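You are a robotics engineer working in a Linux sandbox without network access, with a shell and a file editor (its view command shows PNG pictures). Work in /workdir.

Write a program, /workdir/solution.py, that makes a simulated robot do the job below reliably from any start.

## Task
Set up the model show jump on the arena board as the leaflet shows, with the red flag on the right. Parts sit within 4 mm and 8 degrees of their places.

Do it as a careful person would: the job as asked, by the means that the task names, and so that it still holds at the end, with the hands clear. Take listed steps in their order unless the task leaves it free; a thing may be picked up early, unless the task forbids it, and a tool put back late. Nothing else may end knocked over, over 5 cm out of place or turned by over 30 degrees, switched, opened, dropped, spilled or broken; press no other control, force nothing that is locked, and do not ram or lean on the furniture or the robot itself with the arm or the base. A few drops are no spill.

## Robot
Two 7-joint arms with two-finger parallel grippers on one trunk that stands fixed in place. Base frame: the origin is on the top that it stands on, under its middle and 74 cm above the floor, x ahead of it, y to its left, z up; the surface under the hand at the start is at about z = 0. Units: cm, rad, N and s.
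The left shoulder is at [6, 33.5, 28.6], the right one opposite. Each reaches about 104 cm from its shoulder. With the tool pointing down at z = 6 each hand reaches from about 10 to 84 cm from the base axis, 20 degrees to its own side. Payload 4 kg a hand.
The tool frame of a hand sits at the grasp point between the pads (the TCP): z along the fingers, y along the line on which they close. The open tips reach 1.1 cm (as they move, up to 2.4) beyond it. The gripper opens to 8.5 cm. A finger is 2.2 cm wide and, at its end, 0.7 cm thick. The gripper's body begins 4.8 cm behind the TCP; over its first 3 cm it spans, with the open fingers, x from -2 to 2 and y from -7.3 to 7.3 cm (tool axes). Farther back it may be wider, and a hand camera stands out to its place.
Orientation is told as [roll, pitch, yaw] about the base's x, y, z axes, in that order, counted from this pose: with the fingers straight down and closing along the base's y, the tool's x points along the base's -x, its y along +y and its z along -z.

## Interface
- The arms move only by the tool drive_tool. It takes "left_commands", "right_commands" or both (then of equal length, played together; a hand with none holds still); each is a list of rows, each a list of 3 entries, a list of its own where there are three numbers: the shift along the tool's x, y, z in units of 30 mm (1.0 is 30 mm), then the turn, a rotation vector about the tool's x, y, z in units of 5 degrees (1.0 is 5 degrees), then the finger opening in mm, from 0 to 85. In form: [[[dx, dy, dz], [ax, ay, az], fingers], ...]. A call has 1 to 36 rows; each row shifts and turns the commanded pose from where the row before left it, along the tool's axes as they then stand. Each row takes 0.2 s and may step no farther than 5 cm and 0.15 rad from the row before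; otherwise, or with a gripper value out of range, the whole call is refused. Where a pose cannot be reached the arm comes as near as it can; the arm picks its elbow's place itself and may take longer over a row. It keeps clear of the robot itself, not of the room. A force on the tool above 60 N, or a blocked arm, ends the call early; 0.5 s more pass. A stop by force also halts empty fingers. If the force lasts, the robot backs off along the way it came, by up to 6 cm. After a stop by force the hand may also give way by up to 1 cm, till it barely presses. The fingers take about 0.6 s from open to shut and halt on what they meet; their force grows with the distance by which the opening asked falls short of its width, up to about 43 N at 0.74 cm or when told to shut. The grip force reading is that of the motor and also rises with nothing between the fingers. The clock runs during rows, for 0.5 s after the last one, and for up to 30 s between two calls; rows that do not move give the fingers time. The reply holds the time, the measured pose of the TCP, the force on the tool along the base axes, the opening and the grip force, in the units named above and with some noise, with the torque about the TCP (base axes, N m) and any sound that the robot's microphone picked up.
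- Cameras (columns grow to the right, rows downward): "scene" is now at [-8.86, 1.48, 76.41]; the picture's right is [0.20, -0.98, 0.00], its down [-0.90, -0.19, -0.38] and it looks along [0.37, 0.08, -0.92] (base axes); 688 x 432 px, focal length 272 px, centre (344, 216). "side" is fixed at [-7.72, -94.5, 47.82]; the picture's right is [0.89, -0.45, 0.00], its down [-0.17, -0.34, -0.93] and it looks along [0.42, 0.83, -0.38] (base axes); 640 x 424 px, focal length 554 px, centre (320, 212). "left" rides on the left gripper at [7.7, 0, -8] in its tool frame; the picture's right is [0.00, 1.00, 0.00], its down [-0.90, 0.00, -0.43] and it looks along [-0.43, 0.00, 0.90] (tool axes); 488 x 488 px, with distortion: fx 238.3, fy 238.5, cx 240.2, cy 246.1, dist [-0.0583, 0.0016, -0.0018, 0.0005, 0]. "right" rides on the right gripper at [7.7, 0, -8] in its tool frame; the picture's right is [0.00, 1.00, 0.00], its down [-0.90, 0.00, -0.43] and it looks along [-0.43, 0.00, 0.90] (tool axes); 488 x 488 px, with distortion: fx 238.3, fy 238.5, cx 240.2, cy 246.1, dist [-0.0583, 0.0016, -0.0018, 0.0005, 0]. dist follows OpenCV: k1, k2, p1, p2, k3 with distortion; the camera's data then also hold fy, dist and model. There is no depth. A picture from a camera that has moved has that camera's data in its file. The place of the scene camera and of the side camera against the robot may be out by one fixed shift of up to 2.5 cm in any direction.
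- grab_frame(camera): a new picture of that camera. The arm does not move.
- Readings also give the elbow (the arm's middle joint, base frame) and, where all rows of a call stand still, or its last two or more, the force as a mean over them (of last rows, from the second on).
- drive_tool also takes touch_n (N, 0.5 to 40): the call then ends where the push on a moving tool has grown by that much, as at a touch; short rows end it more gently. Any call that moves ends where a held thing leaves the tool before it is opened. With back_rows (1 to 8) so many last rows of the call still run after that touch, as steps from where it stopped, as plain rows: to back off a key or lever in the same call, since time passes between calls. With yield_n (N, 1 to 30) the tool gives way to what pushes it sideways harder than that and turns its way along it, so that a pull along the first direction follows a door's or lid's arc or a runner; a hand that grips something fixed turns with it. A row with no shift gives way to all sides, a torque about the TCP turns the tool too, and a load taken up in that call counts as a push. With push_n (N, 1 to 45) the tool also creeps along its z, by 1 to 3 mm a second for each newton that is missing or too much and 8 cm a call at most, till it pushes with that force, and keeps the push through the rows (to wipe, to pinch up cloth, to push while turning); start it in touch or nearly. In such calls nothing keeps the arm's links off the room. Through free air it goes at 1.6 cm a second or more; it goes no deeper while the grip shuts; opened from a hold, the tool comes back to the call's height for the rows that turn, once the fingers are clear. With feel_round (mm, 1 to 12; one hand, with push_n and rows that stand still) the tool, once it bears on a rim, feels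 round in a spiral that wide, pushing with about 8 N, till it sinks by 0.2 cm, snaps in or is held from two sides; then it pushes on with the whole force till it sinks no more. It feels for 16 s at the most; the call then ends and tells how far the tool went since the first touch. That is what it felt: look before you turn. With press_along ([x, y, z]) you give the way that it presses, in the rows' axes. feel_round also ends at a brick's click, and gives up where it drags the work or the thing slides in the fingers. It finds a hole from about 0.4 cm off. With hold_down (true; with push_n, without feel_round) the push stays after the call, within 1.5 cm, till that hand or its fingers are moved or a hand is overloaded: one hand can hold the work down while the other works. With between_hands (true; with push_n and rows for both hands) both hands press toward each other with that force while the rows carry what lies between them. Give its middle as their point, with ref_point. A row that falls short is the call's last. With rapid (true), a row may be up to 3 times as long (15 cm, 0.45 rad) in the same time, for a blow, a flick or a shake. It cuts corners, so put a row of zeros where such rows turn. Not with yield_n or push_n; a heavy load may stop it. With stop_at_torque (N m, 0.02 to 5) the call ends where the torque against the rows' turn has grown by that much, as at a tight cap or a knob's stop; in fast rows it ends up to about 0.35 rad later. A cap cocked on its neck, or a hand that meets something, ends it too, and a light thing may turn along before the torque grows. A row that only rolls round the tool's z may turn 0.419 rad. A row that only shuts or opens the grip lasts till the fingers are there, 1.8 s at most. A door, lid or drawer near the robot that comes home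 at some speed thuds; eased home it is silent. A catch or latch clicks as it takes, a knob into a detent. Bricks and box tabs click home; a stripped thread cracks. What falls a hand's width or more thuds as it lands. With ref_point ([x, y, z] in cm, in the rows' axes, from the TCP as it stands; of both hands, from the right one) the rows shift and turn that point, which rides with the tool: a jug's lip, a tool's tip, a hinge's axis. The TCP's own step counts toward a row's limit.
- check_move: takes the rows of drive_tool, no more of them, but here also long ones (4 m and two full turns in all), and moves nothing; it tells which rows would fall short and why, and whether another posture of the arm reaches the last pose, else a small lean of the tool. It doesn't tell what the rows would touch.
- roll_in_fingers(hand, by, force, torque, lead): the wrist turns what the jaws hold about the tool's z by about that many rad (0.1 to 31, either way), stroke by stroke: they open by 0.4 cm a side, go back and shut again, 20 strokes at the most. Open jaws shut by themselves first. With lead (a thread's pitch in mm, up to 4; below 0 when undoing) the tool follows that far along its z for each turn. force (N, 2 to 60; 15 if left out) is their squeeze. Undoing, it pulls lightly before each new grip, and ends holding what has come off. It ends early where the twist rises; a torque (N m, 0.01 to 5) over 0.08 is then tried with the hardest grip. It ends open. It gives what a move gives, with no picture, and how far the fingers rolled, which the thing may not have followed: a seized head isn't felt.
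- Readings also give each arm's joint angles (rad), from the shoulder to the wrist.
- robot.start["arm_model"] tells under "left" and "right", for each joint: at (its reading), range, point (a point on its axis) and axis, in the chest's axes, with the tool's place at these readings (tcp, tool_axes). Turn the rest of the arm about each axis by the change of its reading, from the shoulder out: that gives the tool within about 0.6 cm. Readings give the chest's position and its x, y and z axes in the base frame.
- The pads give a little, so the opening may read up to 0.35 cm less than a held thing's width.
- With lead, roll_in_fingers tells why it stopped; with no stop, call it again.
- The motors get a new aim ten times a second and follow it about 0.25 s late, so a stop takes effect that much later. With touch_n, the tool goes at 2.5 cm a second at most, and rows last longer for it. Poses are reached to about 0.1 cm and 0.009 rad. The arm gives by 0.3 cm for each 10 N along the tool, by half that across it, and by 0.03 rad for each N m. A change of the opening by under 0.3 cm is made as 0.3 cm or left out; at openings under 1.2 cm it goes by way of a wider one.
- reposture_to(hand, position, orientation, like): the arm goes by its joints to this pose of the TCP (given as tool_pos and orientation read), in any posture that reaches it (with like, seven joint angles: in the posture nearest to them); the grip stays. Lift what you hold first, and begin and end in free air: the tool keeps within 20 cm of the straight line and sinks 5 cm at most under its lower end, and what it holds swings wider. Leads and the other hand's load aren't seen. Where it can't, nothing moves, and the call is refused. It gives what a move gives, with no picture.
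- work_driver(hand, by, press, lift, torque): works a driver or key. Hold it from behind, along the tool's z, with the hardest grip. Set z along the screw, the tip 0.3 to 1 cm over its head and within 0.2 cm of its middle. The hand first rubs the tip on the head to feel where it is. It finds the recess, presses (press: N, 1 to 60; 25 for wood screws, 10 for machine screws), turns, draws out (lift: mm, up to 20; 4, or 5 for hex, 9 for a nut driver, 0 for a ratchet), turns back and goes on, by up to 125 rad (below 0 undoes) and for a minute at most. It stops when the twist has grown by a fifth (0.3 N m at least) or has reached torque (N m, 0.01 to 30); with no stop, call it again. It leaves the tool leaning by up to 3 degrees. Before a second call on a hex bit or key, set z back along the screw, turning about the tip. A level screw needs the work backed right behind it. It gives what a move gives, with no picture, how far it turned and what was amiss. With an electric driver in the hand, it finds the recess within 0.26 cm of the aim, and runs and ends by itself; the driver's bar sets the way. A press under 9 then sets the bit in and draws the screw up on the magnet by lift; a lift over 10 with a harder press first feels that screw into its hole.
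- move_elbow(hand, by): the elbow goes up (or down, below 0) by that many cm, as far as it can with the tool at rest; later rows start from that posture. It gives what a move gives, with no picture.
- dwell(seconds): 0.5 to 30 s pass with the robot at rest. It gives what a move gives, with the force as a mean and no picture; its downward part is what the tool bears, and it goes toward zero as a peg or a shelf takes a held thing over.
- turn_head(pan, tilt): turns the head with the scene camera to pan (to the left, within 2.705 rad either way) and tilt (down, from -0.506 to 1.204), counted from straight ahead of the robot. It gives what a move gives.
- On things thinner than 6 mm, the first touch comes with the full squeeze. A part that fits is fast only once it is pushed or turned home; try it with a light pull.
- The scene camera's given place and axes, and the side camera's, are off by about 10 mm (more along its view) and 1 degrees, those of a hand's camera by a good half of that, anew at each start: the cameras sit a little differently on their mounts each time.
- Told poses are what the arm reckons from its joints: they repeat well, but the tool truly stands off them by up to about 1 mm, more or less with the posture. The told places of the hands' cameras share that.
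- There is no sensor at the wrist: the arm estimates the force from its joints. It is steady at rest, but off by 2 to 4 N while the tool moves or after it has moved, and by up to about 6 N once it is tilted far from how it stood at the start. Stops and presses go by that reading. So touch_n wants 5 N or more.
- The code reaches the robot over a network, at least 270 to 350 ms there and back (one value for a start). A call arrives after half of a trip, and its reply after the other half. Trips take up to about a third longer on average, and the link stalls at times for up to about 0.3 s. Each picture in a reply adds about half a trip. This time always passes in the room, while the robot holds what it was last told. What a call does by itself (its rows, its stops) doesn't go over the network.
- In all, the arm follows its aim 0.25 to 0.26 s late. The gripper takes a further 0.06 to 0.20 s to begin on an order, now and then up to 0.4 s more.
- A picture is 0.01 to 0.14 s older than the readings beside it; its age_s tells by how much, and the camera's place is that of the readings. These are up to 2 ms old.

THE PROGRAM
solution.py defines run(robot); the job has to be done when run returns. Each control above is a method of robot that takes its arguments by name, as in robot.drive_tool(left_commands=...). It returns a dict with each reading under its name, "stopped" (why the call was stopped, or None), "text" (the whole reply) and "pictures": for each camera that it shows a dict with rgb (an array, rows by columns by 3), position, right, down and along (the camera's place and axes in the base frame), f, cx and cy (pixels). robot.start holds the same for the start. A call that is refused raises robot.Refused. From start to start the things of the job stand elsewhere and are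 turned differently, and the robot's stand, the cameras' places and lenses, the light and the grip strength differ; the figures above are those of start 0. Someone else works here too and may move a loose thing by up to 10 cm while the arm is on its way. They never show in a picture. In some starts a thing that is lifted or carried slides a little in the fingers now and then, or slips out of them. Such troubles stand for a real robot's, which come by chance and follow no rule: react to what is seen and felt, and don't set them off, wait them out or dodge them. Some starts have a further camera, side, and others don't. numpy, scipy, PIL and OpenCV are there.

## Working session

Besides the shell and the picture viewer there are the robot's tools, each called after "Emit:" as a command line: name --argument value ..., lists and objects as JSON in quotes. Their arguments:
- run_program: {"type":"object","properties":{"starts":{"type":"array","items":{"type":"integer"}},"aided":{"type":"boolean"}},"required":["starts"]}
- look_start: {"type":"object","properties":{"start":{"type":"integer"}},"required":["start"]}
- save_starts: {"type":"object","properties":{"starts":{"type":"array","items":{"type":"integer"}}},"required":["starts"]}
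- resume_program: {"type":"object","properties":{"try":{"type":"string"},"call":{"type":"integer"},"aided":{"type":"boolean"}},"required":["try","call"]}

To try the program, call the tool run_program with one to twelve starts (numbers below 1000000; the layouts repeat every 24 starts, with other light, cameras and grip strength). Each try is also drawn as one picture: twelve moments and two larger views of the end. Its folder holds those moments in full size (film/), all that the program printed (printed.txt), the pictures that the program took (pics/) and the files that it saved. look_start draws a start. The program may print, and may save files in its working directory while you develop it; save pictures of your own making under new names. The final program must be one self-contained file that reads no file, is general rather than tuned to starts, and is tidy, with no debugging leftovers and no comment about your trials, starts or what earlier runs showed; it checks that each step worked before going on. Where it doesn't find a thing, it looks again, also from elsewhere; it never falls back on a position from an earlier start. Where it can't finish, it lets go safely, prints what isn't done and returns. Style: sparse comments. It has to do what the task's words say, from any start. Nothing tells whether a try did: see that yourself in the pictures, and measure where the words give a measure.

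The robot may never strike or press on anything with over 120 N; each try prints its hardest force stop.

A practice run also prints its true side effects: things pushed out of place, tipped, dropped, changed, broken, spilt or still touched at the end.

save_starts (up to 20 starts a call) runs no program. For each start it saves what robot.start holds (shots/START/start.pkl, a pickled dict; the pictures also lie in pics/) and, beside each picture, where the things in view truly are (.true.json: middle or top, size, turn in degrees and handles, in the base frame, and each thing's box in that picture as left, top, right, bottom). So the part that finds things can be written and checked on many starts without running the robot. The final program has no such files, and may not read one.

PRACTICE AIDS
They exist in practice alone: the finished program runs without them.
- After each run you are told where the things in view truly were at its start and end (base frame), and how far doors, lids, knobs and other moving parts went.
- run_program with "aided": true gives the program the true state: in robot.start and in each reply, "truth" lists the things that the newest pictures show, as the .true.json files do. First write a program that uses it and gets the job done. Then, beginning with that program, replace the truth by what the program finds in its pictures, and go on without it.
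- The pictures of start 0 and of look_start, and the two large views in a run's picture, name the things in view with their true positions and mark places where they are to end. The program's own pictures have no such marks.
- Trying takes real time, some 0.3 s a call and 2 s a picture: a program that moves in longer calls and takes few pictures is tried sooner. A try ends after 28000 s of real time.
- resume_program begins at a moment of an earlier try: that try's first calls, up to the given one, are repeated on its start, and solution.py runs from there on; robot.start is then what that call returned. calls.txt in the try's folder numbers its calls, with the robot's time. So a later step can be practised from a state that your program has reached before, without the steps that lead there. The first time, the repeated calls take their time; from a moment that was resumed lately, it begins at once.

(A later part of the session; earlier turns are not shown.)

```bash
cd /workdir && ls && cat build.sh && ./build.sh && wc -l solution.py
```

```text
__pycache__
b1.py
b2.py
build.sh
c1.py
c2.py
c3.py
c4.py
cs.py
cs3.py
devlib.py
dims.py
e1.py
e2.py
ed.py
fake.py
fdrop.py
fdrop2.py
fk.sh
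fwhy.py
g1.py
g2.py
h1.py
h10.py
h11.py
h12.py
h13.py
h14.py
h15.py
h2.py
h20.py
h21.py
h22.py
h23.py
h24.py
h3.py
h4.py
h5.py
h6.py
h7.py
h8.py
h9.py
k1.py
k2.py
k3.py
k4.py
k5.py
m1.py
m2.py
m3.py
mounts16.pkl
pics
r1.py
r2.py
r3.py
r4.py
r5.py
r6.py
r7.py
reg.py
rp.py
runs
s1.py
s2.py
s3.py
s4.py
s5.py
s6.py
samples.pkl
shots
sm.py
snaplib.py
solution.py
src
src_010
src_011
src_012
src_013
src_014
src_015
src_016
src_017
src_018
src_019
src_020
src_021
start0
startmounts.pkl
t1.py
t10.py
t11.py
t12.py
t13.py
t14.py
t2.py
t3.py
t4.py
t5.py
t6.py
t7.py
t8.py
t9.py
t_follow.py
t_kin.py
t_lay.py
t_spot.py
tools_list.py
truthlib.py
v
v24.py
v6.py
v8.py
v8b.py
#!/bin/sh
# build.sh [dev]
cd /workdir; cat src/[0-9]*.py > solution.py
[ "$1" = dev ] && cat src/dev_hook.py >> solution.py
[ -n "$2" ] && cat "$2" >> solution.py
python -m py_compile solution.py && wc -l solution.py
2450 solution.py
2450 solution.py
```

```bash
cd /workdir && cat src/90_job.py
```

```text
# ---------------------------------------------------------------- the job

def vantage(target, azimuth, lean, height):
    """The tool pose whose camera looks at a point from a height."""
    R = spin(Z * azimuth) @ spin(-Y * lean) @ DOWN
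    along = R @ CAMERA_ALONG
    return pose(target + along * (height - target[2]) / along[2] - R @ CAMERA_AT, R)


def spot(T, cost=0.0, onward=None):
    """A place on the bare bench, as a goal; onward() tells the cost of going on from there."""
    return SimpleNamespace(kind=None, T=T, hover=4.0, cost=cost, onward=onward)


def persist(step, *arguments):
    for _ in range(2):
        try:
            return step(*arguments)
        except Trouble as trouble:
            print(f'Trying again: {trouble}.')
    return step(*arguments)


class Job:
    def __init__(self, robot):
        self.robot, self.world = robot, World()
        self.arms = [Arm(robot, name) for name in HANDS]
        self.scene_mount, self.margin = np.eye(4), 5.0
        self.busy, self.view, self.overview = None, None, None
        self.failed, self.unsure = [], []

    # ---- getting about and looking

    def other(self, arm):
        return self.arms[arm is self.arms[0]]

    def space(self, arm, but=(), high=False, parked=False):
        world, other = self.world, self.other(arm)
        body = other.rest.body if parked else other.body()
        unknown = [k for k in STANDARD.values() if k in world.lacking() and not (arm.load and arm.load.kind is k)]
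        floor = OVER_ALL_PARTS if high or unknown else OVER_LOW_PARTS
        return Space(arm.kin, world.things(but), world.fixtures(self.margin) + body.grown(1.2), floor)

    def choose_rest(self, arm):
        """A high, folded pose, as far round to the arm's own side as the house wall allows."""
        for azimuth in np.sign(arm.kin.shoulder[1]) * rad(np.arange(-40, 101, 10)):
            T = flat(*arm.kin.shoulder[:2], 50, azimuth) @ pose(26 * X, spin(Z * np.pi) @ DOWN)
            hand = hand_solid(8.5).at(T)
            if hand.gap(self.world.fixtures(self.margin), 2) >= 2 or not arm.rest:
                body = join([arm.kin.base, arm.kin.links(arm.kin.solve(T, 0)[0][0]), hand])
                arm.rest = SimpleNamespace(T=T, body=body)
            else:
                break

    def park(self, arm):
        if apart(arm.tool, arm.rest.T) > 2:
            arm.travel(arm.rest.T, self.space(arm, high=True))

    def use(self, arm):
        self.park(self.other(arm))
        self.busy = arm

    def look(self, arm=None):
        camera = arm.name if arm else 'scene'
        view = View(self.robot.grab_frame(camera=camera)['pictures'][camera], arm.mount if arm else self.scene_mount)
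        view.slop, view.tool = (0.0, arm.tool) if arm else (0.8, None)
        parts = [TRUNK] + [a.body() for a in self.arms if a is not arm]
        parts = [join(parts).grown(0.8)]
        if arm:
            parts += [(arm.kin.base + arm.kin.links(arm.q)).grown(0.5), (finger_solid(arm.width).grown(0.2) + PALM).at(arm.tool)]
            parts += [arm.load.kind.solid.at(arm.tool @ arm.hold).grown(0.25)] if arm.load else []
        view.robot = join(parts)
        self.view = view
        return view

    def vantages(self, arm, target, points):
        """Tool poses to look at a target from, each with its lean and the points that it would show."""
        fixed = join([TRUNK, self.other(arm).rest.body, arm.kin.base] + [s.grown(-0.1) for s in self.world.placed()])
        start = CHANCE.uniform(0, 0.5)
        for azimuth, lean, height in itertools.product(start + rad(np.arange(0, 360, 30)), rad([0, 20, -20, 35]), (32, 38)):
            T = vantage(target, azimuth, lean, height)
            if stretch(arm.kin, T) < 1:
                eye = place(T, CAMERA_AT)
                shows = unit(points - eye) @ T[:3, :3] @ CAMERA_ALONG > np.cos(rad(40))
                shows[shows] = ~(fixed + (finger_solid(8.5) + PALM).at(T)).hides(eye, points[shows] + unit(eye - points[shows]))
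                cost = abs(lean) + 0.03 * (height - 32) + reaching_back(arm.kin, T)
                yield SimpleNamespace(arm=arm, T=T, target=target, shows=shows, cost=cost)

    def look_from(self, options):
        """Goes to the first of the vantages that can be reached and takes a picture."""
        spaces = {arm: self.space(arm, high=True, parked=True) for arm in self.arms}
        for option in options:
            arm, space = option.arm, spaces[option.arm]
            hand = hand_solid(8.5).at(option.T)
            if lowest(hand) < OVER_ALL_PARTS + 1 or hand.gap(space.things, 3) < 3 or hand.gap(space.column, 1) < 1:
                continue
            if any(cost < 0.8 for _, cost in space.postures(option.T[None])):
                self.use(arm)
                arm.opening = 8.5
                try:
                    arm.travel(option.T, self.space(arm, high=True))
                except Trouble:
                    continue
                return self.look(arm)

    def look_at(self, target, points):
        """A picture of the first point with as many of the others as may be."""
        options = [v for arm in self.arms for v in self.vantages(arm, target, points) if v.shows[0]]
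        most = max([v.shows.sum() for v in options], default=1)
        options.sort(key=lambda v: v.cost + 0.3 * (v.arm is not self.busy) - 2 * v.shows.sum() / most + CHANCE.uniform(0, 0.2))
        return self.look_from(options)

    # ---- finding things

    def survey(self):
        world = self.world
        pan, tilt = self.robot.start['head pan, tilt']
        for by in (0, 0.5, -0.5, 0):
            if by or self.view:
                self.robot.turn_head(pan=pan + by, tilt=tilt)
            if world.leaflet is None or world.board is None:
                world.see_room(self.look())
                world.board = find_board(self.view, self.view.robot, 1.5) if world.board is None else world.board
            if not by and world.leaflet is not None and world.board is not None:
                break
        if world.board is None:
            raise Trouble("the board wasn't found")
        for arm in self.arms:
            self.choose_rest(arm)
        views = [view for arm in self.arms for view in persist(self.calibrate, arm)]
        persist(self.park, self.busy)
        self.calibrate_scene(self.look())
        self.margin = 1.2
        for arm in self.arms:
            self.choose_rest(arm)
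        for view in views + [self.overview]:
            world.observe(view)
        persist(self.search, lambda: not world.lacking(), world.board[:3, 3])

    def calibrate(self, arm):
        """Finds how the hand's camera truly sits, from pictures of the board from several sides."""
        world = self.world
        points = place(world.board, BOARD.shape.points[::8])
        options = [v for x in (-7, 7) for v in self.vantages(arm, place(world.board, (x, 0, BOARD_TOP)), points)]
        views, boards = [], []
        for _ in range(8):
            def cost(v):
                turns_from = [angle(v.T, view.tool) for view in views]
                if not views:
                    return 2 * v.cost - 3 * v.shows.mean() + 0.1 * angle(v.T, arm.tool)
                same_end = np.linalg.norm(v.target - views[-1].on_level(views[-1].centre, BOARD_TOP)) < 7
                return 2 * v.cost - 3 * v.shows.mean() + 2 * max(1.1 - min(turns_from), 0) + 0.1 * turns_from[-1] + same_end
            options.sort(key=cost)
            view = self.look_from(options)
            if view is None:
                break
            options = [v for v in options if angle(v.T, view.tool) > 0.1]
            world.prepare(view)
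            T = find_board(view, view.robot, 0.7, world.board)
            if T is not None:
                views.append(view)
                boards.append(T)
            if len(views) == 4:
                break
        if len(views) < 3:
            raise Trouble(f"the {arm.name} camera didn't see the board")
        arm.mount, world.board = fit_mount(views, boards)
        return views

    def calibrate_scene(self, view):
        world = self.world
        world.prepare(view)
        T = find_board(view, view.robot, 1.5, world.board)
        if T is not None:
            self.scene_mount = fit_mount([view], [T], world.board)[0]
        world.see_room(view)
        self.overview = view

    def search(self, found, near, radius=np.inf):
        """Looks over the bench, outward from a point, till found() or till all of it has been seen."""
        world = self.world
        while not found():
            points = world.unseen[world.on_bench(world.unseen) & (np.linalg.norm(world.unseen - near, axis=1) < radius)]
            if not len(points):
                return False
            bare = colour_at(self.overview, points[:, None] + bench_grid(1, 3.6), 'wood').mean(1) > 0.97
            points = points[np.argsort(np.linalg.norm(points - near, axis=1) + 50 * bare * (radius == np.inf))]
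            close = points[np.linalg.norm(points - points[0], axis=1) < 32]
            view = self.look_at((points[0] + close.mean(0)) / 2, close + 2 * Z)
            if view:
                world.observe(view)
            world.unseen = world.unseen[np.linalg.norm(world.unseen - points[0], axis=1) > (1 if view else 8)]
        return True

    def look_over_all(self):
        self.park(self.busy)
        self.overview = self.look()
        self.world.observe(self.overview)

    def examine(self, thing):
        """Pins down a part that may lie anyhow, from several sides; forgets it if the pictures don't bear it out."""
        world, kind, middle = self.world, thing.kind, thing.middle
        known = world.placed() + [t.solid for t in world.loose if t is not thing and not (t.doubt or t.rough)]
        blocks = join(known + [BOARD.solid.at(world.board)])
        points = np.vstack([place(thing.T, kind.corners), middle + (0.3 * kind.radius + 1) * Z])
        options = [v for arm in self.arms for v in self.vantages(arm, middle, points) if v.shows.mean() > 0.4]
        views, found = [], None

        def cost(v):
            sight = unit(place(v.T, CAMERA_AT) - middle)
            alike = max((sight @ unit(view.eye - middle) for view in views), default=0)
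            return (0.5 * v.cost + 0.5 * (v.arm is not self.busy) + 0.1 * angle(v.T, v.arm.tool)
                    - 2 * v.shows.mean() + 8 * max(alike - 0.8, 0))

        while len(views) < 5 and not (found and found.lead > 0.4):
            view = self.look_from(sorted(options, key=cost))
            if view is None:
                break
            world.prepare(view, known)
            views.append(view)
            if len(views) > 2:
                T, edges, lead = triangulate(views, kind, thing.T, (thing.view or view).eye, blocks)
                if sum(e > 0.5 and looks_right(v, kind, T, 0.25, e) for v, e in zip(views, edges)) > 1:
                    found = Thing(kind, T, 0.2, views[edges.argmax()], lead)
        world.remove(thing)
        if found:
            world.loose.append(found)
        else:
            world.lose(kind, middle)

    def find(self, kind):
        """All the loose parts of a kind: a missing one is looked for where it was lost, then everywhere."""
        world = self.world

        def found():
            return kind not in world.lacking()

        near = world.lost.get(kind, world.board[:3, 3])
        for again in range(6):
            if again in (3, 5):
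                self.look_over_all()
            self.search(found, near, 18 if again < 3 else np.inf)
            for thing in sorted(world.loose, key=lambda t: t.doubt):
                if thing.kind is kind and (thing.rough or thing.doubt and kind in world.fallen):
                    self.examine(thing)
            if found():
                return [t for t in world.loose if t.kind is kind and not t.doubt]
            world.fallen.add(kind)
            world.lose(kind, near, 16 if again < 2 else np.inf)
        raise Unfound(f"a {kind.name} wasn't found")

    # ---- bringing a part to its place

    def reluctance(self, arm, tool, thing=None):
        failures = sum(a is arm and apart(T, tool) < 1.5 and angle(T, tool) < 0.3 for a, T in self.failed)
        cost = 2.5 * failures if failures < 3 else np.inf
        if thing is None:
            return cost
        there = apart(backed_off(tool), arm.tool) < 2 and angle(tool, arm.tool) < 0.15
        leaning = 0.3 < thing.T[2, 2] < 0.9
        return cost + 0.4 * (arm is not self.busy) + 0.1 * angle(tool, arm.tool) - 0.7 * there - 3 * leaning

    def plan(self, things, goals, limit=np.inf, gone=()):
        spaces = {(arm, thing): self.space(arm, [thing, *gone], parked=True) for arm in self.arms for thing in things}
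        return best_plan(self.arms, things, goals, lambda *key: spaces[key], self.reluctance, limit)

    def free_spots(self, kind, R):
        """Poses on bare bench for a part turned by R, well within reach."""
        world, spots = self.world, []
        around = world.things() + world.fixtures(self.margin + 3)
        grid = bench_grid(4, 62)
        reach = np.array([np.linalg.norm(grid[:, :2] - arm.kin.shoulder[:2], axis=1) for arm in self.arms])
        for p in grid[np.argsort(np.maximum(np.abs(reach - 46).max(0), 8) + 0.1 * np.abs(reach - 46).min(0))]:
            if any(np.linalg.norm(p[:2] - T[:2, 3]) < 7 for T in spots):
                continue
            for yaw in rad(np.arange(0, 360, 45)):
                T = flat(*p, yaw) @ kind.resting(R, 0.0)
                solid = kind.solid.at(T)
                ground = solid.grown(2).corners().reshape(-1, 3) * [1, 1, 0]
                if solid.gap(around, 5) >= 4.5 and colour_at(self.overview, ground, 'wood').mean() > 0.8:
                    spots.append(T)
            if len(spots) >= 20:
                break
        return spots

    def hemmed_in(self, kind, T):
        """Whether the jump, built as far as it will be at a part's turn, would keep both hands from it."""
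        world = self.world
        before = world.slots[:max(i for i, s in enumerate(world.slots) if s.kind is kind)]
        jump = join([BOARD.solid] + [s.kind.solid.at(s.at).grown(0.5) for s in before]).at(world.board)
        spaces = [Space(arm.kin, jump, world.fixtures(self.margin), 0) for arm in self.arms]
        return jump.gap(kind.solid.at(T), 15) < 15 and not within_grasp(spaces, kind, T)

    def moving_aside(self, thing):
        spots = self.free_spots(thing.kind, thing.kind.nearest_rest(thing.T))
        return self.plan([thing], [spot(T) for T in spots if not self.hemmed_in(thing.kind, T)], gone=[thing.slot])

    def uncovering(self, thing):
        """A plan to lift a part off the jump again, where that is what keeps the hands from a fallen one."""
        def within_reach(gone):
            return within_grasp([self.space(arm, [thing, *gone], parked=True) for arm in self.arms], thing.kind, thing.T)

        gone = [s for s in self.world.slots if s.filled and s.lifts < 2 and s.kind in (PLANTER, *POLE.values(), *FLAG.values())]
< truncated lines 306-349 >
...        continue
            self.failed.append((arm, tool))
            self.use(arm)
            arm.opening = 0.0
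            arm.travel(backed_off(tool), self.space(arm), [tool, shifted(tool, shift)])
            thing.rough, thing.view = True, None
            if not arm.move(backed_off(tool, 0.6), 0.5, touch_n=9) and arm.move(shifted(tool, -0.5 * Z), 0.12, touch_n=5):
                start = arm.tool
                arm.move(shifted(arm.aim, shift - 0.1 * Z), 0.4, touch_n=14)
                thing.T = shifted(thing.T, (arm.tool - start)[:3, 3] * [1, 1, 0])
            clear = shifted(arm.aim, 0.5 * Z)
            arm.drive([clear] + line(clear, backed_off(clear), 1.5))
            return True
        return False

    def approach(self, slots):
        """Brings a hand over a part and looks, till the plan rests on a close, fresh picture."""
        world, kind = self.world, slots[0].kind
        for _ in range(10):
            things = self.find(kind)
            plan = self.choose(things, slots)
            if plan is None and any(map(self.drag_clear, things)):
                continue
            plan = plan or first(map(self.uncovering, things))
            if plan is None:
                for thing in things:
                    world.mistrust(thing)
                raise Trouble(f'no way to take the {kind.name}')
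            arm, thing, tool = plan.arm, plan.thing, plan.grasp.tool
            if thing.rough:
                self.examine(thing)
                continue
            if (thing.view is self.view and self.view.tool is arm.tool and apart(arm.tool, backed_off(tool)) < 2.5
                    and angle(arm.tool, tool) < 0.2):
                if thing.lead > 0.2:
                    return plan
                world.observe(self.look_at(thing.middle, thing.middle[None]) or self.look(arm))
                continue
            self.use(arm)
            arm.opening = max(plan.opening, 5.0)
            try:
                arm.travel(backed_off(tool), self.space(arm), [tool] + lift_poses(tool))
            except Trouble:
                self.failed.append((arm, tool))
                continue
            if thing.slot:
                return plan
            thing.error = max(thing.error, 0.3)
            world.observe(self.look(arm))
            if thing.view is not self.view and thing in world.loose:
                self.failed.append((arm, tool))
                world.mistrust(thing)
                self.find(thing.kind)
        raise Trouble(f"the {kind.name} wasn't seen well enough to take")

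    def study(self, arm, thing, hold):
        """How a gripped part sits in the fingers, or None if it isn't there."""
        view, others = self.look(arm), self.world.things([thing])
        thing.likeness = thing.kind.shape
        return hold if hidden(thing.kind, arm.tool, hold, others) > 0.45 else learn_hold(view, arm, thing, hold, others, 0.35)

    def take(self, plan):
        arm, thing, grasp = plan.arm, plan.thing, plan.grasp
        arm.opening, hold = plan.opening, None
        arm.drive(line(arm.aim, backed_off(grasp.tool), 1) + [backed_off(grasp.tool)] * 2)
        if not arm.move(grasp.tool, 0.45, touch_n=9):
            arm.set_fingers(grasp.width - 0.8)
            off = inv(arm.tool) @ grasp.tool
            if abs(arm.width - grasp.width) < 0.25:
                hold = pose(off[:3, 3] * [1, 0, 1], spin(rotvec(off[:3, :3]) * Y)) @ grasp.hold
                hold = hold if thing.slot else self.study(arm, thing, hold)
        if hold is None:
            arm.set_fingers(plan.opening)
            arm.move(backed_off(grasp.tool))
            self.failed.append((arm, grasp.tool))
            thing.view, thing.error = None, 1.0
            raise Trouble(f'the fingers missed the {thing.kind.name}')
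        self.world.remove(thing)
        arm.load, arm.hold = thing, hold
        up, back = (T @ inv(grasp.tool) @ arm.aim for T in lift_poses(grasp.tool))
        arm.drive(line(arm.aim, up, 0.5) + [up] + line(up, back, 1.5))
        if thing.slot:
            self.study(arm, thing, hold)

    def let_go(self, arm):
        arm.move(shifted(arm.aim, 0.05 * Z))
        arm.load = None
        arm.set_fingers(arm.width + 0.8)
        clear = backed_off(arm.aim, 2)
        arm.drive(line(arm.aim, clear, 0.7) + line(clear, backed_off(arm.aim), 1.7))

    def lower(self, arm, tool, entry):
        """Lowers the load toward a tool pose till it touches, slowly where it enters and lands."""
        foot = place(arm.hold, arm.load.kind.foot)
        if angle(arm.tool, tool) < min(rad(0.8), 0.04 / np.linalg.norm(foot - foot.mean(0), axis=1).max()):
            tool = shifted(arm.tool, place(tool, foot.mean(0)) - place(arm.tool, foot.mean(0)))
        aim = tool @ inv(arm.tool) @ arm.aim
        heights = [(arm.aim - aim)[2, 3]]
        while heights[-1] > -1.0:
            heights.append(heights[-1] - (0.12 if heights[-1] < 0.5 or abs(heights[-1] - entry) < 0.6 else 0.35))
        poses = [shifted(aim, height * Z) for height in heights]
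        arm.drive(line(arm.aim, poses[0], 0.5) + poses, touch_n=6)

    def bring(self, arm, tool, hover):
        arm.travel(shifted(tool, hover * Z), self.space(arm), [tool])

    def put_down(self, arm, T):
        for _ in range(2):
            tool = T @ inv(arm.hold)
            self.bring(arm, tool, 4.0)
            with suppress(Trouble):
                self.check_hold(arm, self.look(arm))
            if angle(tool, T @ inv(arm.hold)) < rad(3):
                break
        self.lower(arm, T @ inv(arm.hold), 0.0)
        kind = arm.load.kind
        self.world.loose.append(Thing(kind, shifted(T, -lowest(kind.solid.at(T)) * Z), 0.5, rough=T[2, 2] < 0.9))
        self.let_go(arm)
        self.world.observe(self.look(arm))

    def check_hold(self, arm, view):
        things = self.world.things()
        hold, fit = see_load(view, arm, things)
        covered = hidden(arm.load.kind, arm.tool, arm.hold, things)
        if fit < 0.42:
            hold = learn_hold(view, arm, arm.load, arm.hold, things, 0.7) if covered < 0.25 else None
        if hold is not None and covered < 0.7:
            arm.hold = hold
        elif fit < 0.38 and covered < 0.25:
            raise Trouble(f"the {arm.load.kind.name} wasn't made out in the fingers")

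    def sight_slot(self, plan, landed=False):
        """The tool pose that would seat the load, from one picture of both it and the board.

        Close over a post the camera may see none of the board; then the last sighting on the way down holds.
        """
        arm, goal, view = plan.arm, plan.goal, self.look(plan.arm)
        with suppress(Trouble if landed else ()):
            self.check_hold(arm, view)
        view.robot += goal.kind.solid.at(arm.tool @ arm.hold).grown(0.15)
        board = self.world.see_board(view, goal.at[:3, 3] + goal.entry * Z)
        plan.board = plan.board if board is None else board
        if plan.board is None:
            raise Trouble("the board wasn't where it had been")
        return plan.board @ goal.at @ plan.turn @ inv(arm.hold)

    def poise(self, plan, tool):
        """Brings the load just over its slot, looking till it stands right; gives the tool pose that would seat it."""
        arm, goal, kind = plan.arm, plan.goal, plan.goal.kind
        for _ in range(4):
            over = shifted(tool, (goal.entry + 0.9) * Z)
            rise = lowest(kind.solid.at(over @ arm.hold)) - lowest(kind.solid.at(arm.tool @ arm.hold))
            up, across = shifted(arm.aim, max(rise, 0) * Z), shifted(over, max(-rise, 0) * Z)
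            slid = unlike(kind, arm.hold, plan.grasp.hold, 0.3)
            if slid and setting(self.space(arm), kind, arm, tool @ arm.hold, goal.entry) == np.inf:
                arm.move(up, 0.5)
                raise Trouble(f'the {kind.name} has slid too far in the fingers')
            met = arm.drive(line(arm.aim, up, 0.5) + line(up, across, 1.0) + line(across, over, 0.7), touch_n=9)
            before, tool = tool, self.sight_slot(plan)
            if not met and not unlike(kind, before @ arm.hold, tool @ arm.hold, 0.4):
                return tool
        raise Trouble(f"the {kind.name} didn't come to rest over its place")

    def standing_off(self, arm, tool):
        """How far the load's foot is above the seat that a tool pose gives it, and how far beside it."""
        foot = place(arm.hold, arm.load.kind.foot)
        off = place(arm.tool, foot) - place(tool, foot)
        return min(off[:, 2].max(), off[:, 2].mean() + 0.15), np.linalg.norm(off[:, :2].mean(0))

    def seat(self, plan, tool, attempt):
        """Lowers the poised load, pressing or feeling it in where it sticks; tells whether it is home, and the new aim."""
        arm, goal = plan.arm, plan.goal
        home = min(0.45, 0.55 * goal.entry)
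        aside = spin(2.4 * attempt * Z) @ X * 0.04 * np.sqrt(max(attempt - 1, 0))
        self.lower(arm, shifted(tool, aside), goal.entry)
        tool = self.sight_slot(plan, landed=True)
        above, beside = self.standing_off(arm, tool)
        entered = above < goal.entry - 0.45
        if above > home and goal.kind not in POLE.values() and (entered or attempt and goal.kind not in STANDARD.values()):
            feel = {} if entered else {'feel_round': 2}
            arm.drive([arm.aim] * 4, push_n=9, press_along=(-arm.aim[2, :3]).tolist(), **feel)
            tool = self.sight_slot(plan, landed=True)
            above, beside = self.standing_off(arm, tool)
        threaded = above < goal.entry - 3 and beside < 1
        return threaded or above < home and beside < 0.35, tool

    def fit_in(self, plan):
        """Puts the load in its slot. One that lands on the rim is lifted and aimed anew."""
        arm, goal, world = plan.arm, plan.goal, self.world
        tool = world.board @ goal.at @ plan.turn @ inv(arm.hold)
        for _ in range(3):
            self.bring(arm, tool, goal.hover)
            self.unsure = [goal] + [s for s in world.slots if s.filled]
            before, tool = tool, self.sight_slot(plan)
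            if apart(before, tool) < 1.5:
                break
        tool = self.poise(plan, tool)
        for attempt in range(7):
            home, tool = self.seat(plan, tool, attempt)
            if home:
                self.let_go(arm)
                goal.filled, self.unsure = True, []
                self.inspect([goal], self.look(arm))
                return
            tool = self.poise(plan, tool)
        raise Trouble(f"{goal.name} didn't go home")

    def inspect(self, slots, view=None):
        """Checks in pictures whether slots are filled; tells whether all is as believed, and corrects what isn't."""
        world, open_, against = self.world, list(slots), dict.fromkeys(slots, 0)
        for _ in range(3 + len(slots) // 3):
            if not open_:
                break
            points = np.array([place(s.at, s.kind.middle * [1, 1, 2] + 0.7 * Z) for s in open_])
            focus = (points[0] + points.mean(0)) / 2
            view = view or self.look_at(place(world.board, focus), place(world.board, points))
            if view:
                world.prepare(view)
            board = view and world.see_board(view, focus, anew=True)
            for s in list(open_) if board is not None else []:
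                there = world.see_slot(view, board, s)
                against[s] = 0 if there == s.filled else against[s] + (there is not None)
                if there == s.filled or against[s] > 1:
                    open_.remove(s)
            open_, view = open_[1:] + open_[:1], None
        wrong = [s for s in slots if against[s]]
        for s in wrong:
            s.filled = not s.filled
            if not s.filled:
                world.fallen.add(s.kind)
                world.lose(s.kind, place(world.board, s.at[:3, 3]))
        return not wrong

    def set_aside(self, arm):
        """Puts the load on bare bench, with the tips as low as they can go."""
        kind = arm.load.kind
        space, spots = self.space(arm), self.free_spots(kind, kind.nearest_rest(arm.tool @ arm.hold))
        for lift, T in itertools.product((0, 0.4, 1.0), spots):
            T = shifted(T, lift * Z)
            if not self.reluctance(arm, T @ inv(arm.hold)) and setting(space, kind, arm, T, 4.0) < np.inf:
                return self.put_down(arm, T)
        raise Trouble(f'there is no spot to put the {kind.name} down')

    def recover(self):
        """Empties the hands after a trouble, and checks what may have changed on the board."""
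        for arm in self.arms:
            if arm.load and arm.width < arm.opening + 0.25:
                self.world.fallen.add(arm.load.kind)
                self.world.lose(arm.load.kind, arm.tool[:3, 3])
                if np.linalg.norm((arm.tool - self.world.board)[:2, 3]) < 25 + arm.load.kind.radius:
                    self.unsure = self.unsure or [s for s in self.world.slots if s.filled]
                arm.load = None
            elif arm.load:
                self.failed.append((arm, arm.bound_for))
                self.set_aside(arm)
                self.unsure = [s for s in self.unsure if s.filled]
        self.inspect(self.unsure)
        self.unsure = []

    def build(self):
        world, troubles = self.world, 0
        for _ in range(80):
            try:
                self.recover()
                slots = first([s for s in step if not s.filled] for step in world.steps)
                if slots is None:
                    if self.inspect(world.slots):
                        return
                    continue
                plan = self.approach(slots)
                self.take(plan)
                if plan.goal.kind:
                    self.fit_in(plan)
                    troubles = 0
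                else:
                    self.put_down(plan.arm, plan.goal.T @ plan.turn)
            except Unfound:
                if self.inspect(slots):
                    raise
            except Trouble as trouble:
                troubles += 1
                if troubles > 8:
                    raise
                print(f'Trying again: {trouble}.')

    def withdraw(self, arm):
        """Sets down whatever the hand still holds, and clears the bench."""
        try:
            if arm.load:
                arm.move(shifted(arm.aim, -lowest(arm.carried().at(arm.tool)) * Z), 0.3, touch_n=6)
                self.let_go(arm)
            if arm.rest:
                self.park(arm)
        except (Trouble, Halt) as trouble:
            print(f'While withdrawing: {trouble}.')


def run(robot):
    job = Job(robot)
    try:
        job.survey()
        job.build()
    except (Trouble, Halt) as trouble:
        print(f'Stopping: {trouble}.')
    for arm in job.arms:
        job.withdraw(arm)
    undone = [s.name for s in job.world.slots if not s.filled]
    print('Not done: ' + ', '.join(undone) + '.' if undone else 'The jump is set up.')
```

```bash
cd /workdir && grep -v "drive\|repos\|PIC\|observe" runs/037_start1238/log.txt | cut -c1-170 | head -120
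```

```text
1/0s find_board [26.94 24.77  0.36] y86.4 t0.7 (0.6s)
12/32s find_board [28.43 22.66  0.23] y86.1 t0.9 (0.6s)
15/44s find_board [28.2  23.3  -0.02] y86.1 t0.2 (0.7s)
20/55s find_board None (0.6s)
22/61s find_board [29.75 23.16 -0.02] y86.1 t0.3 (0.7s)
24/65s find_board [29.24 24.    0.04] y86.1 t0.2 (0.6s)
24/65s fit_mount (array([ 0.634, -0.138,  0.055]), array([-0.264,  0.164, -0.397]), '[28.99 23.36  0.  ] y86.6 t0.0') (0.3s)
27/79s find_board [29.98 23.41 -0.66] y86.2 t0.4 (0.7s)
37/105s find_board [29.46 22.48 -0.57] y86.3 t0.4 (0.6s)
39/110s find_board [28.53 22.43 -0.65] y86.3 t0.5 (0.6s)
41/114s find_board [27.95 23.54 -0.62] y86.5 t0.3 (0.6s)
41/114s fit_mount (array([ 0.664,  0.117, -0.601]), array([-0.196,  0.552, -0.031]), '[28.94 23.35  0.  ] y86.5 t0.0') (0.3s)
52/135s find_board [26.93 24.77  0.38] y86.5 t0.7 (0.8s)
52/135s fit_mount (array([ 1.043, -0.582,  0.903]), array([ 0.374,  0.652, -0.383]), '[28.94 23.35  0.  ] y86.5 t0.0') (0.1s)
194/518s choose ('wall', '[17.91 -8.3   0.02] y18.2 t0.3', 'left', 'w', 2.2, '[18.19 -8.18  4.88] y-161.9 t12.0', 'the wall', 'cost 1.2') (0.9s)
196/524s choose ('wall', '[17.82 -8.49  0.02] y18.1 t0.3', 'left', 'w', 2.2, '[18.1  -8.38  4.88] y-162.0 t12.0', 'the wall', 'cost 0.4') (0.6s)
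200/535s grip fit 0.98 moved [-0.04 -0.02 -0.02] [-0.  -0.1  0.1]
200/535s grip fit 0.98 moved [-0.04 -0.12 -0.02] [-0.  -0.1  0.1]
200/535s grip fit 0.98 moved [-0.04  0.08 -0.01] [-0.  -0.1  0.1]
200/535s likeness 198 (0.0s)
204/552s see_load ('score 0.51', 'moved', [-0.02, 0.04, -0.0], [0.0, -0.2, -0.1]) (0.4s)
204/552s see_board [28.95 23.24 -0.  ] y86.6 t0.0 (0.1s)
204/552s sight_slot ('[28.91 22.96  6.15] y86.6 t12.3', 'off', [0.05, 0.08, 3.51]) (0.6s)
206/555s see_load ('score 0.67', 'moved', [0.01, -0.01, 0.01], [0.0, 0.1, -0.1]) (0.4s)
206/555s see_board [28.95 23.27 -0.03] y86.6 t0.0 (0.1s)
206/555s sight_slot ('[28.92 22.99  6.13] y86.5 t12.2', 'off', [0.02, -0.02, 1.38]) (0.6s)
208/560s see_load ('score 0.65', 'moved', [-0.02, 0.05, -0.01], [0.0, -0.2, -0.0]) (0.5s)
208/560s see_board [28.97 23.27 -0.03] y86.5 t0.0 (0.1s)
208/560s sight_slot ('[28.89 23.    6.12] y86.4 t12.3', 'off', [-0.02, -0.05, 0.04]) (0.6s)
208/560s standing_off above 0.05 beside 0.05 (0.0s)
212/567s see_board [28.97 23.3  -0.01] y86.5 t0.1 (0.1s)
212/567s see_slot ('the wall', True) (0.0s)
212/567s choose ('planter', '[35.92 -0.16  0.  ] y8.4 t0.0', 'left', 'w', 6.0, '[35.92 -0.16  2.68] y98.4 t0.0', 'the left planter', 'cost 0.2') (0.2s)
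214/571s choose ('planter', '[35.75 -0.35  0.  ] y7.8 t0.0', 'left', 'w', 6.0, '[35.75 -0.35  2.68] y97.8 t0.0', 'the left planter', 'cost -0.5') (0.2s)
218/582s grip fit 0.78 moved [-0.04  0.02 -0.03] [ 0.  -0.2 -0.1]
218/582s grip fit 0.78 moved [-0.04 -0.05 -0.03] [ 0.  -0.2 -0. ]
218/582s grip fit 0.72 moved [-0.04  0.   -0.01] [ 0.  -0.2 -0.1]
218/582s likeness 252 (0.0s)
221/592s see_load ('score 0.75', 'moved', [0.01, -0.01, 0.04], [0.0, 0.1, 0.0]) (0.3s)
221/592s see_board [28.89 23.31 -0.01] y86.6 t0.0 (0.1s)
221/592s sight_slot ('[34.12 18.    3.93] y-3.5 t0.1', 'off', [0.06, -0.01, 3.45]) (0.4s)
223/595s see_load ('score 0.68', 'moved', [0.05, 0.01, -0.05], [0.0, 0.2, -0.0]) (0.3s)
223/595s see_board [28.87 23.39 -0.08] y86.5 t0.0 (0.1s)
223/595s sight_slot ('[34.05 18.09  3.81] y-3.5 t0.2', 'off', [0.02, -0.08, 1.48]) (0.4s)
225/598s see_load ('score 0.69', 'moved', [-0.01, -0.02, 0.03], [0.0, 0.1, -0.0]) (0.3s)
225/598s see_board [28.87 23.39 -0.06] y86.5 t0.0 (0.1s)
225/598s sight_slot ('[34.05 18.07  3.86] y-3.6 t0.3', 'off', [0.03, 0.05, 0.49]) (0.4s)
225/598s standing_off above 0.49 beside 0.06 (0.0s)
227/601s see_load ('score 0.73', 'moved', [0.02, -0.01, 0.02], [0.0, 0.0, -0.0]) (0.3s)
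227/601s see_board [28.93 23.3   0.08] y86.6 t0.0 (0.1s)
227/601s sight_slot ('[34.1  17.97  4.02] y-3.6 t0.4', 'off', [-0.01, 0.05, 1.26]) (0.4s)
229/605s see_load ('score 0.69', 'moved', [-0.02, 0.04, -0.01], [-0.0, 0.1, 0.0]) (0.3s)
229/605s see_board [28.89 23.34 -0.04] y86.5 t0.0 (0.1s)
229/605s sight_slot ('[34.08 18.05  3.89] y-3.6 t0.4', 'off', [0.01, -0.1, 0.46]) (0.4s)
229/605s standing_off above 0.46 beside 0.11 (0.0s)
231/623s see_load ('score 0.71', 'moved', [-0.02, -0.01, -0.26], [-0.1, -0.3, 0.1]) (0.3s)
231/623s see_board [28.74 23.28 -0.03] y87.8 t0.0 (0.1s)
231/623s sight_slot ('[34.06 18.09  3.64] y-2.2 t0.1', 'off', [-0.13, -0.07, 0.06]) (0.4s)
231/623s standing_off above 0.07 beside 0.15 (0.0s)
235/630s see_board [28.72 23.2  -0.04] y87.9 t0.0 (0.1s)
235/630s see_slot ('the left planter', True) (0.1s)
235/630s choose ('planter', '[6.98 7.13 0.01] y-118.8 t0.2', 'right', 'w', 2.2, '[7.36 7.8  3.04] y-118.7 t24.0', 'STAGE', 'cost 4.5') (5.0s)
246/659s choose ('planter', '[7.03 7.07 0.01] y-118.9 t0.2', 'right', 'w', 2.2, '[7.41 7.74 3.04] y-118.8 t24.0', 'STAGE', 'cost 3.8') (5.4s)
250/674s grip fit 0.96 moved [ 0.    0.02 -0.04] [ 0.  -0.1 -0. ]
250/674s grip fit 0.96 moved [ 0.   -0.07 -0.05] [ 0.  -0.1 -0. ]
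250/674s grip fit 0.96 moved [-0.    0.12 -0.04] [ 0.  -0.1  0. ]
250/674s likeness 242 (0.0s)
254/691s see_load ('score 0.87', 'moved', [-0.03, 0.11, -0.01], [0.0, -0.0, -0.0]) (0.3s)
259/702s choose ('planter', '[ 34.02 -14.07   0.  ] y-44.9 t0.0', 'left', 'w', 6.0, '[ 34.02 -14.07   2.68] y45.1 t0.0', 'the right planter', 'cost 0.9') (0.1s)
269/731s choose ('planter', '[ 33.97 -14.15   0.  ] y-44.8 t0.0', 'left', 'w', 6.0, '[ 33.97 -14.15   2.68] y45.2 t0.0', 'the right planter', 'cost -0.3') (0.1s)
273/741s grip fit 0.67 moved [-0.02 -0.   -0.03] [ 0.  0. -0.]
273/741s grip fit 0.70 moved [-0.02 -0.02 -0.04] [ 0.  0. -0.]
273/741s grip fit 0.68 moved [-0.02 -0.   -0.03] [ 0.1  0.1 -0.1]
273/741s likeness 234 (0.0s)
276/751s see_load ('score 0.80', 'moved', [-0.08, 0.02, 0.01], [0.1, -0.3, -0.0]) (0.3s)
276/751s see_board [28.77 23.19  0.05] y87.9 t0.0 (0.1s)
276/751s sight_slot ('[34.63 28.    3.89] y-2.1 t0.4', 'off', [-0.24, 0.01, 3.34]) (0.4s)
278/754s see_load ('score 0.78', 'moved', [0.06, -0.06, 0.01], [0.0, 0.2, 0.0]) (0.3s)
278/754s see_board [28.73 23.11  0.03] y87.8 t0.1 (0.1s)
278/754s sight_slot ('[34.55 27.85  3.88] y-2.2 t0.2', 'off', [-0.01, 0.17, 1.35]) (0.4s)
280/758s see_load ('score 0.76', 'moved', [0.03, -0.02, 0.02], [-0.0, -0.1, 0.0]) (0.3s)
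280/758s see_board [28.77 23.11  0.03] y87.6 t0.0 (0.1s)
280/758s sight_slot ('[34.56 27.82  3.9 ] y-2.4 t0.3', 'off', [-0.05, -0.07, 0.47]) (0.4s)
280/758s standing_off above 0.48 beside 0.09 (0.0s)
282/761s see_load ('score 0.76', 'moved', [-0.05, 0.01, -0.04], [-0.0, 0.0, 0.0]) (0.3s)
282/761s see_board [28.74 23.12  0.05] y87.8 t0.1 (0.1s)
282/761s sight_slot ('[34.58 27.86  3.89] y-2.2 t0.3', 'off', [0.04, -0.01, 1.42]) (0.4s)
284/765s see_load ('score 0.70', 'moved', [0.01, -0.02, 0.01], [-0.0, 0.1, 0.0]) (0.3s)
284/765s see_board [28.75 23.1   0.03] y87.9 t0.1 (0.1s)
284/765s sight_slot ('[34.57 27.83  3.87] y-2.1 t0.2', 'off', [0.05, 0.04, 0.46]) (0.4s)
284/765s standing_off above 0.48 beside 0.06 (0.0s)
286/770s see_load ('score 0.76', 'moved', [-0.04, 0.03, -0.03], [-0.0, -0.0, 0.0]) (0.3s)
286/770s see_board [28.75 23.09  0.08] y87.8 t0.0 (0.1s)
286/770s sight_slot ('[34.62 27.84  3.9 ] y-2.2 t0.3', 'off', [-0.14, 0.16, -0.07]) (0.4s)
286/770s standing_off above -0.06 beside 0.22 (0.0s)
290/776s see_board [28.76 23.18  0.01] y88.1 t0.0 (0.1s)
290/776s see_slot ('the right planter', True) (0.1s)
394/1045s triangulate ('short standard', '[38.76 59.67  0.58] y-176.3 t0.0', 'up 1.00', [0.68, 0.74, 0.74], 'lead 1.00') (2.3s)
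394/1045s choose ('short standard', '[38.93 48.42  0.42] y1.3 t0.2', 'left', 'w', 1.4, '[38.97 48.41 12.04] y-88.7 t0.2', 'the left short standard', 'cost 0.5') (0.5s)
396/1052s choose ('short standard', '[39.   48.58  0.4 ] y3.9 t0.1', 'left', 'w', 1.4, '[39.02 48.56 12.02] y-86.1 t0.1', 'the left short standard', 'cost -0.3') (0.3s)
400/1063s grip fit 0.90 moved [ 0.02  0.   -0.01] [ 0.   0.1 -0. ]
400/1063s grip fit 0.90 moved [ 0.03 -0.1  -0.01] [ 0.   0.1 -0. ]
400/1063s grip fit 0.90 moved [ 0.02  0.11 -0.01] [-0.   0.1  0. ]
400/1063s likeness 151 (0.0s)
403/1072s see_load ('score 0.86', 'moved', [0.02, -0.03, -0.01], [-0.1, 0.0, -0.0]) (0.4s)
403/1072s see_board [28.76 23.23 -0.02] y88.0 t0.0 (0.1s)
403/1072s sight_slot ('[28.24  9.72 12.15] y-92.0 t0.1', 'off', [0.12, -0.18, 4.37]) (0.5s)
405/1075s see_load ('score 0.82', 'moved', [-0.03, -0.03, -0.01], [0.0, -0.0, 0.0]) (0.4s)
405/1075s see_board [28.72 23.27 -0.04] y88.0 t0.0 (0.1s)
405/1075s sight_slot ('[28.19  9.73 12.12] y-92.0 t0.1', 'off', [0.1, -0.06, 2.27]) (0.5s)
407/1081s see_load ('score 0.83', 'moved', [0.01, 0.03, 0.02], [-0.1, -0.2, 0.0]) (0.4s)
407/1081s see_board [28.69 23.23  0.02] y88.0 t0.0 (0.1s)
407/1081s sight_slot ('[28.15  9.74 12.2 ] y-92.0 t0.1', 'off', [0.05, 0.05, -0.09]) (0.5s)
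407/1081s standing_off above -0.08 beside 0.07 (0.0s)
411/1088s see_board [28.75 23.21  0.  ] y87.9 t0.0 (0.1s)
411/1088s see_slot ('the left short standard', True) (0.0s)
411/1088s choose ('short standard', '[38.76 59.67  0.58] y-176.3 t0.0', 'left', 'w', 1.4, '[38.75 59.67 12.19] y-86.3 t0.0', 'the right short standard', 'cost 0.8') (0.2s
413/1093s choose ('short standard', '[38.76 59.68  0.57] y-175.9 t0.1', 'left', 'w', 1.4, '[38.75 59.67 12.19] y-85.9 t0.0', 'the right short standard', 'cost 0.1') (0.2s
420/1112s see_load ('score 0.96', 'moved', [-0.06, -0.08, -0.04], [0.1, 0.1, -0.0]) (0.4s)
420/1112s see_board [28.82 23.24 -0.03] y87.8 t0.0 (0.1s)
```

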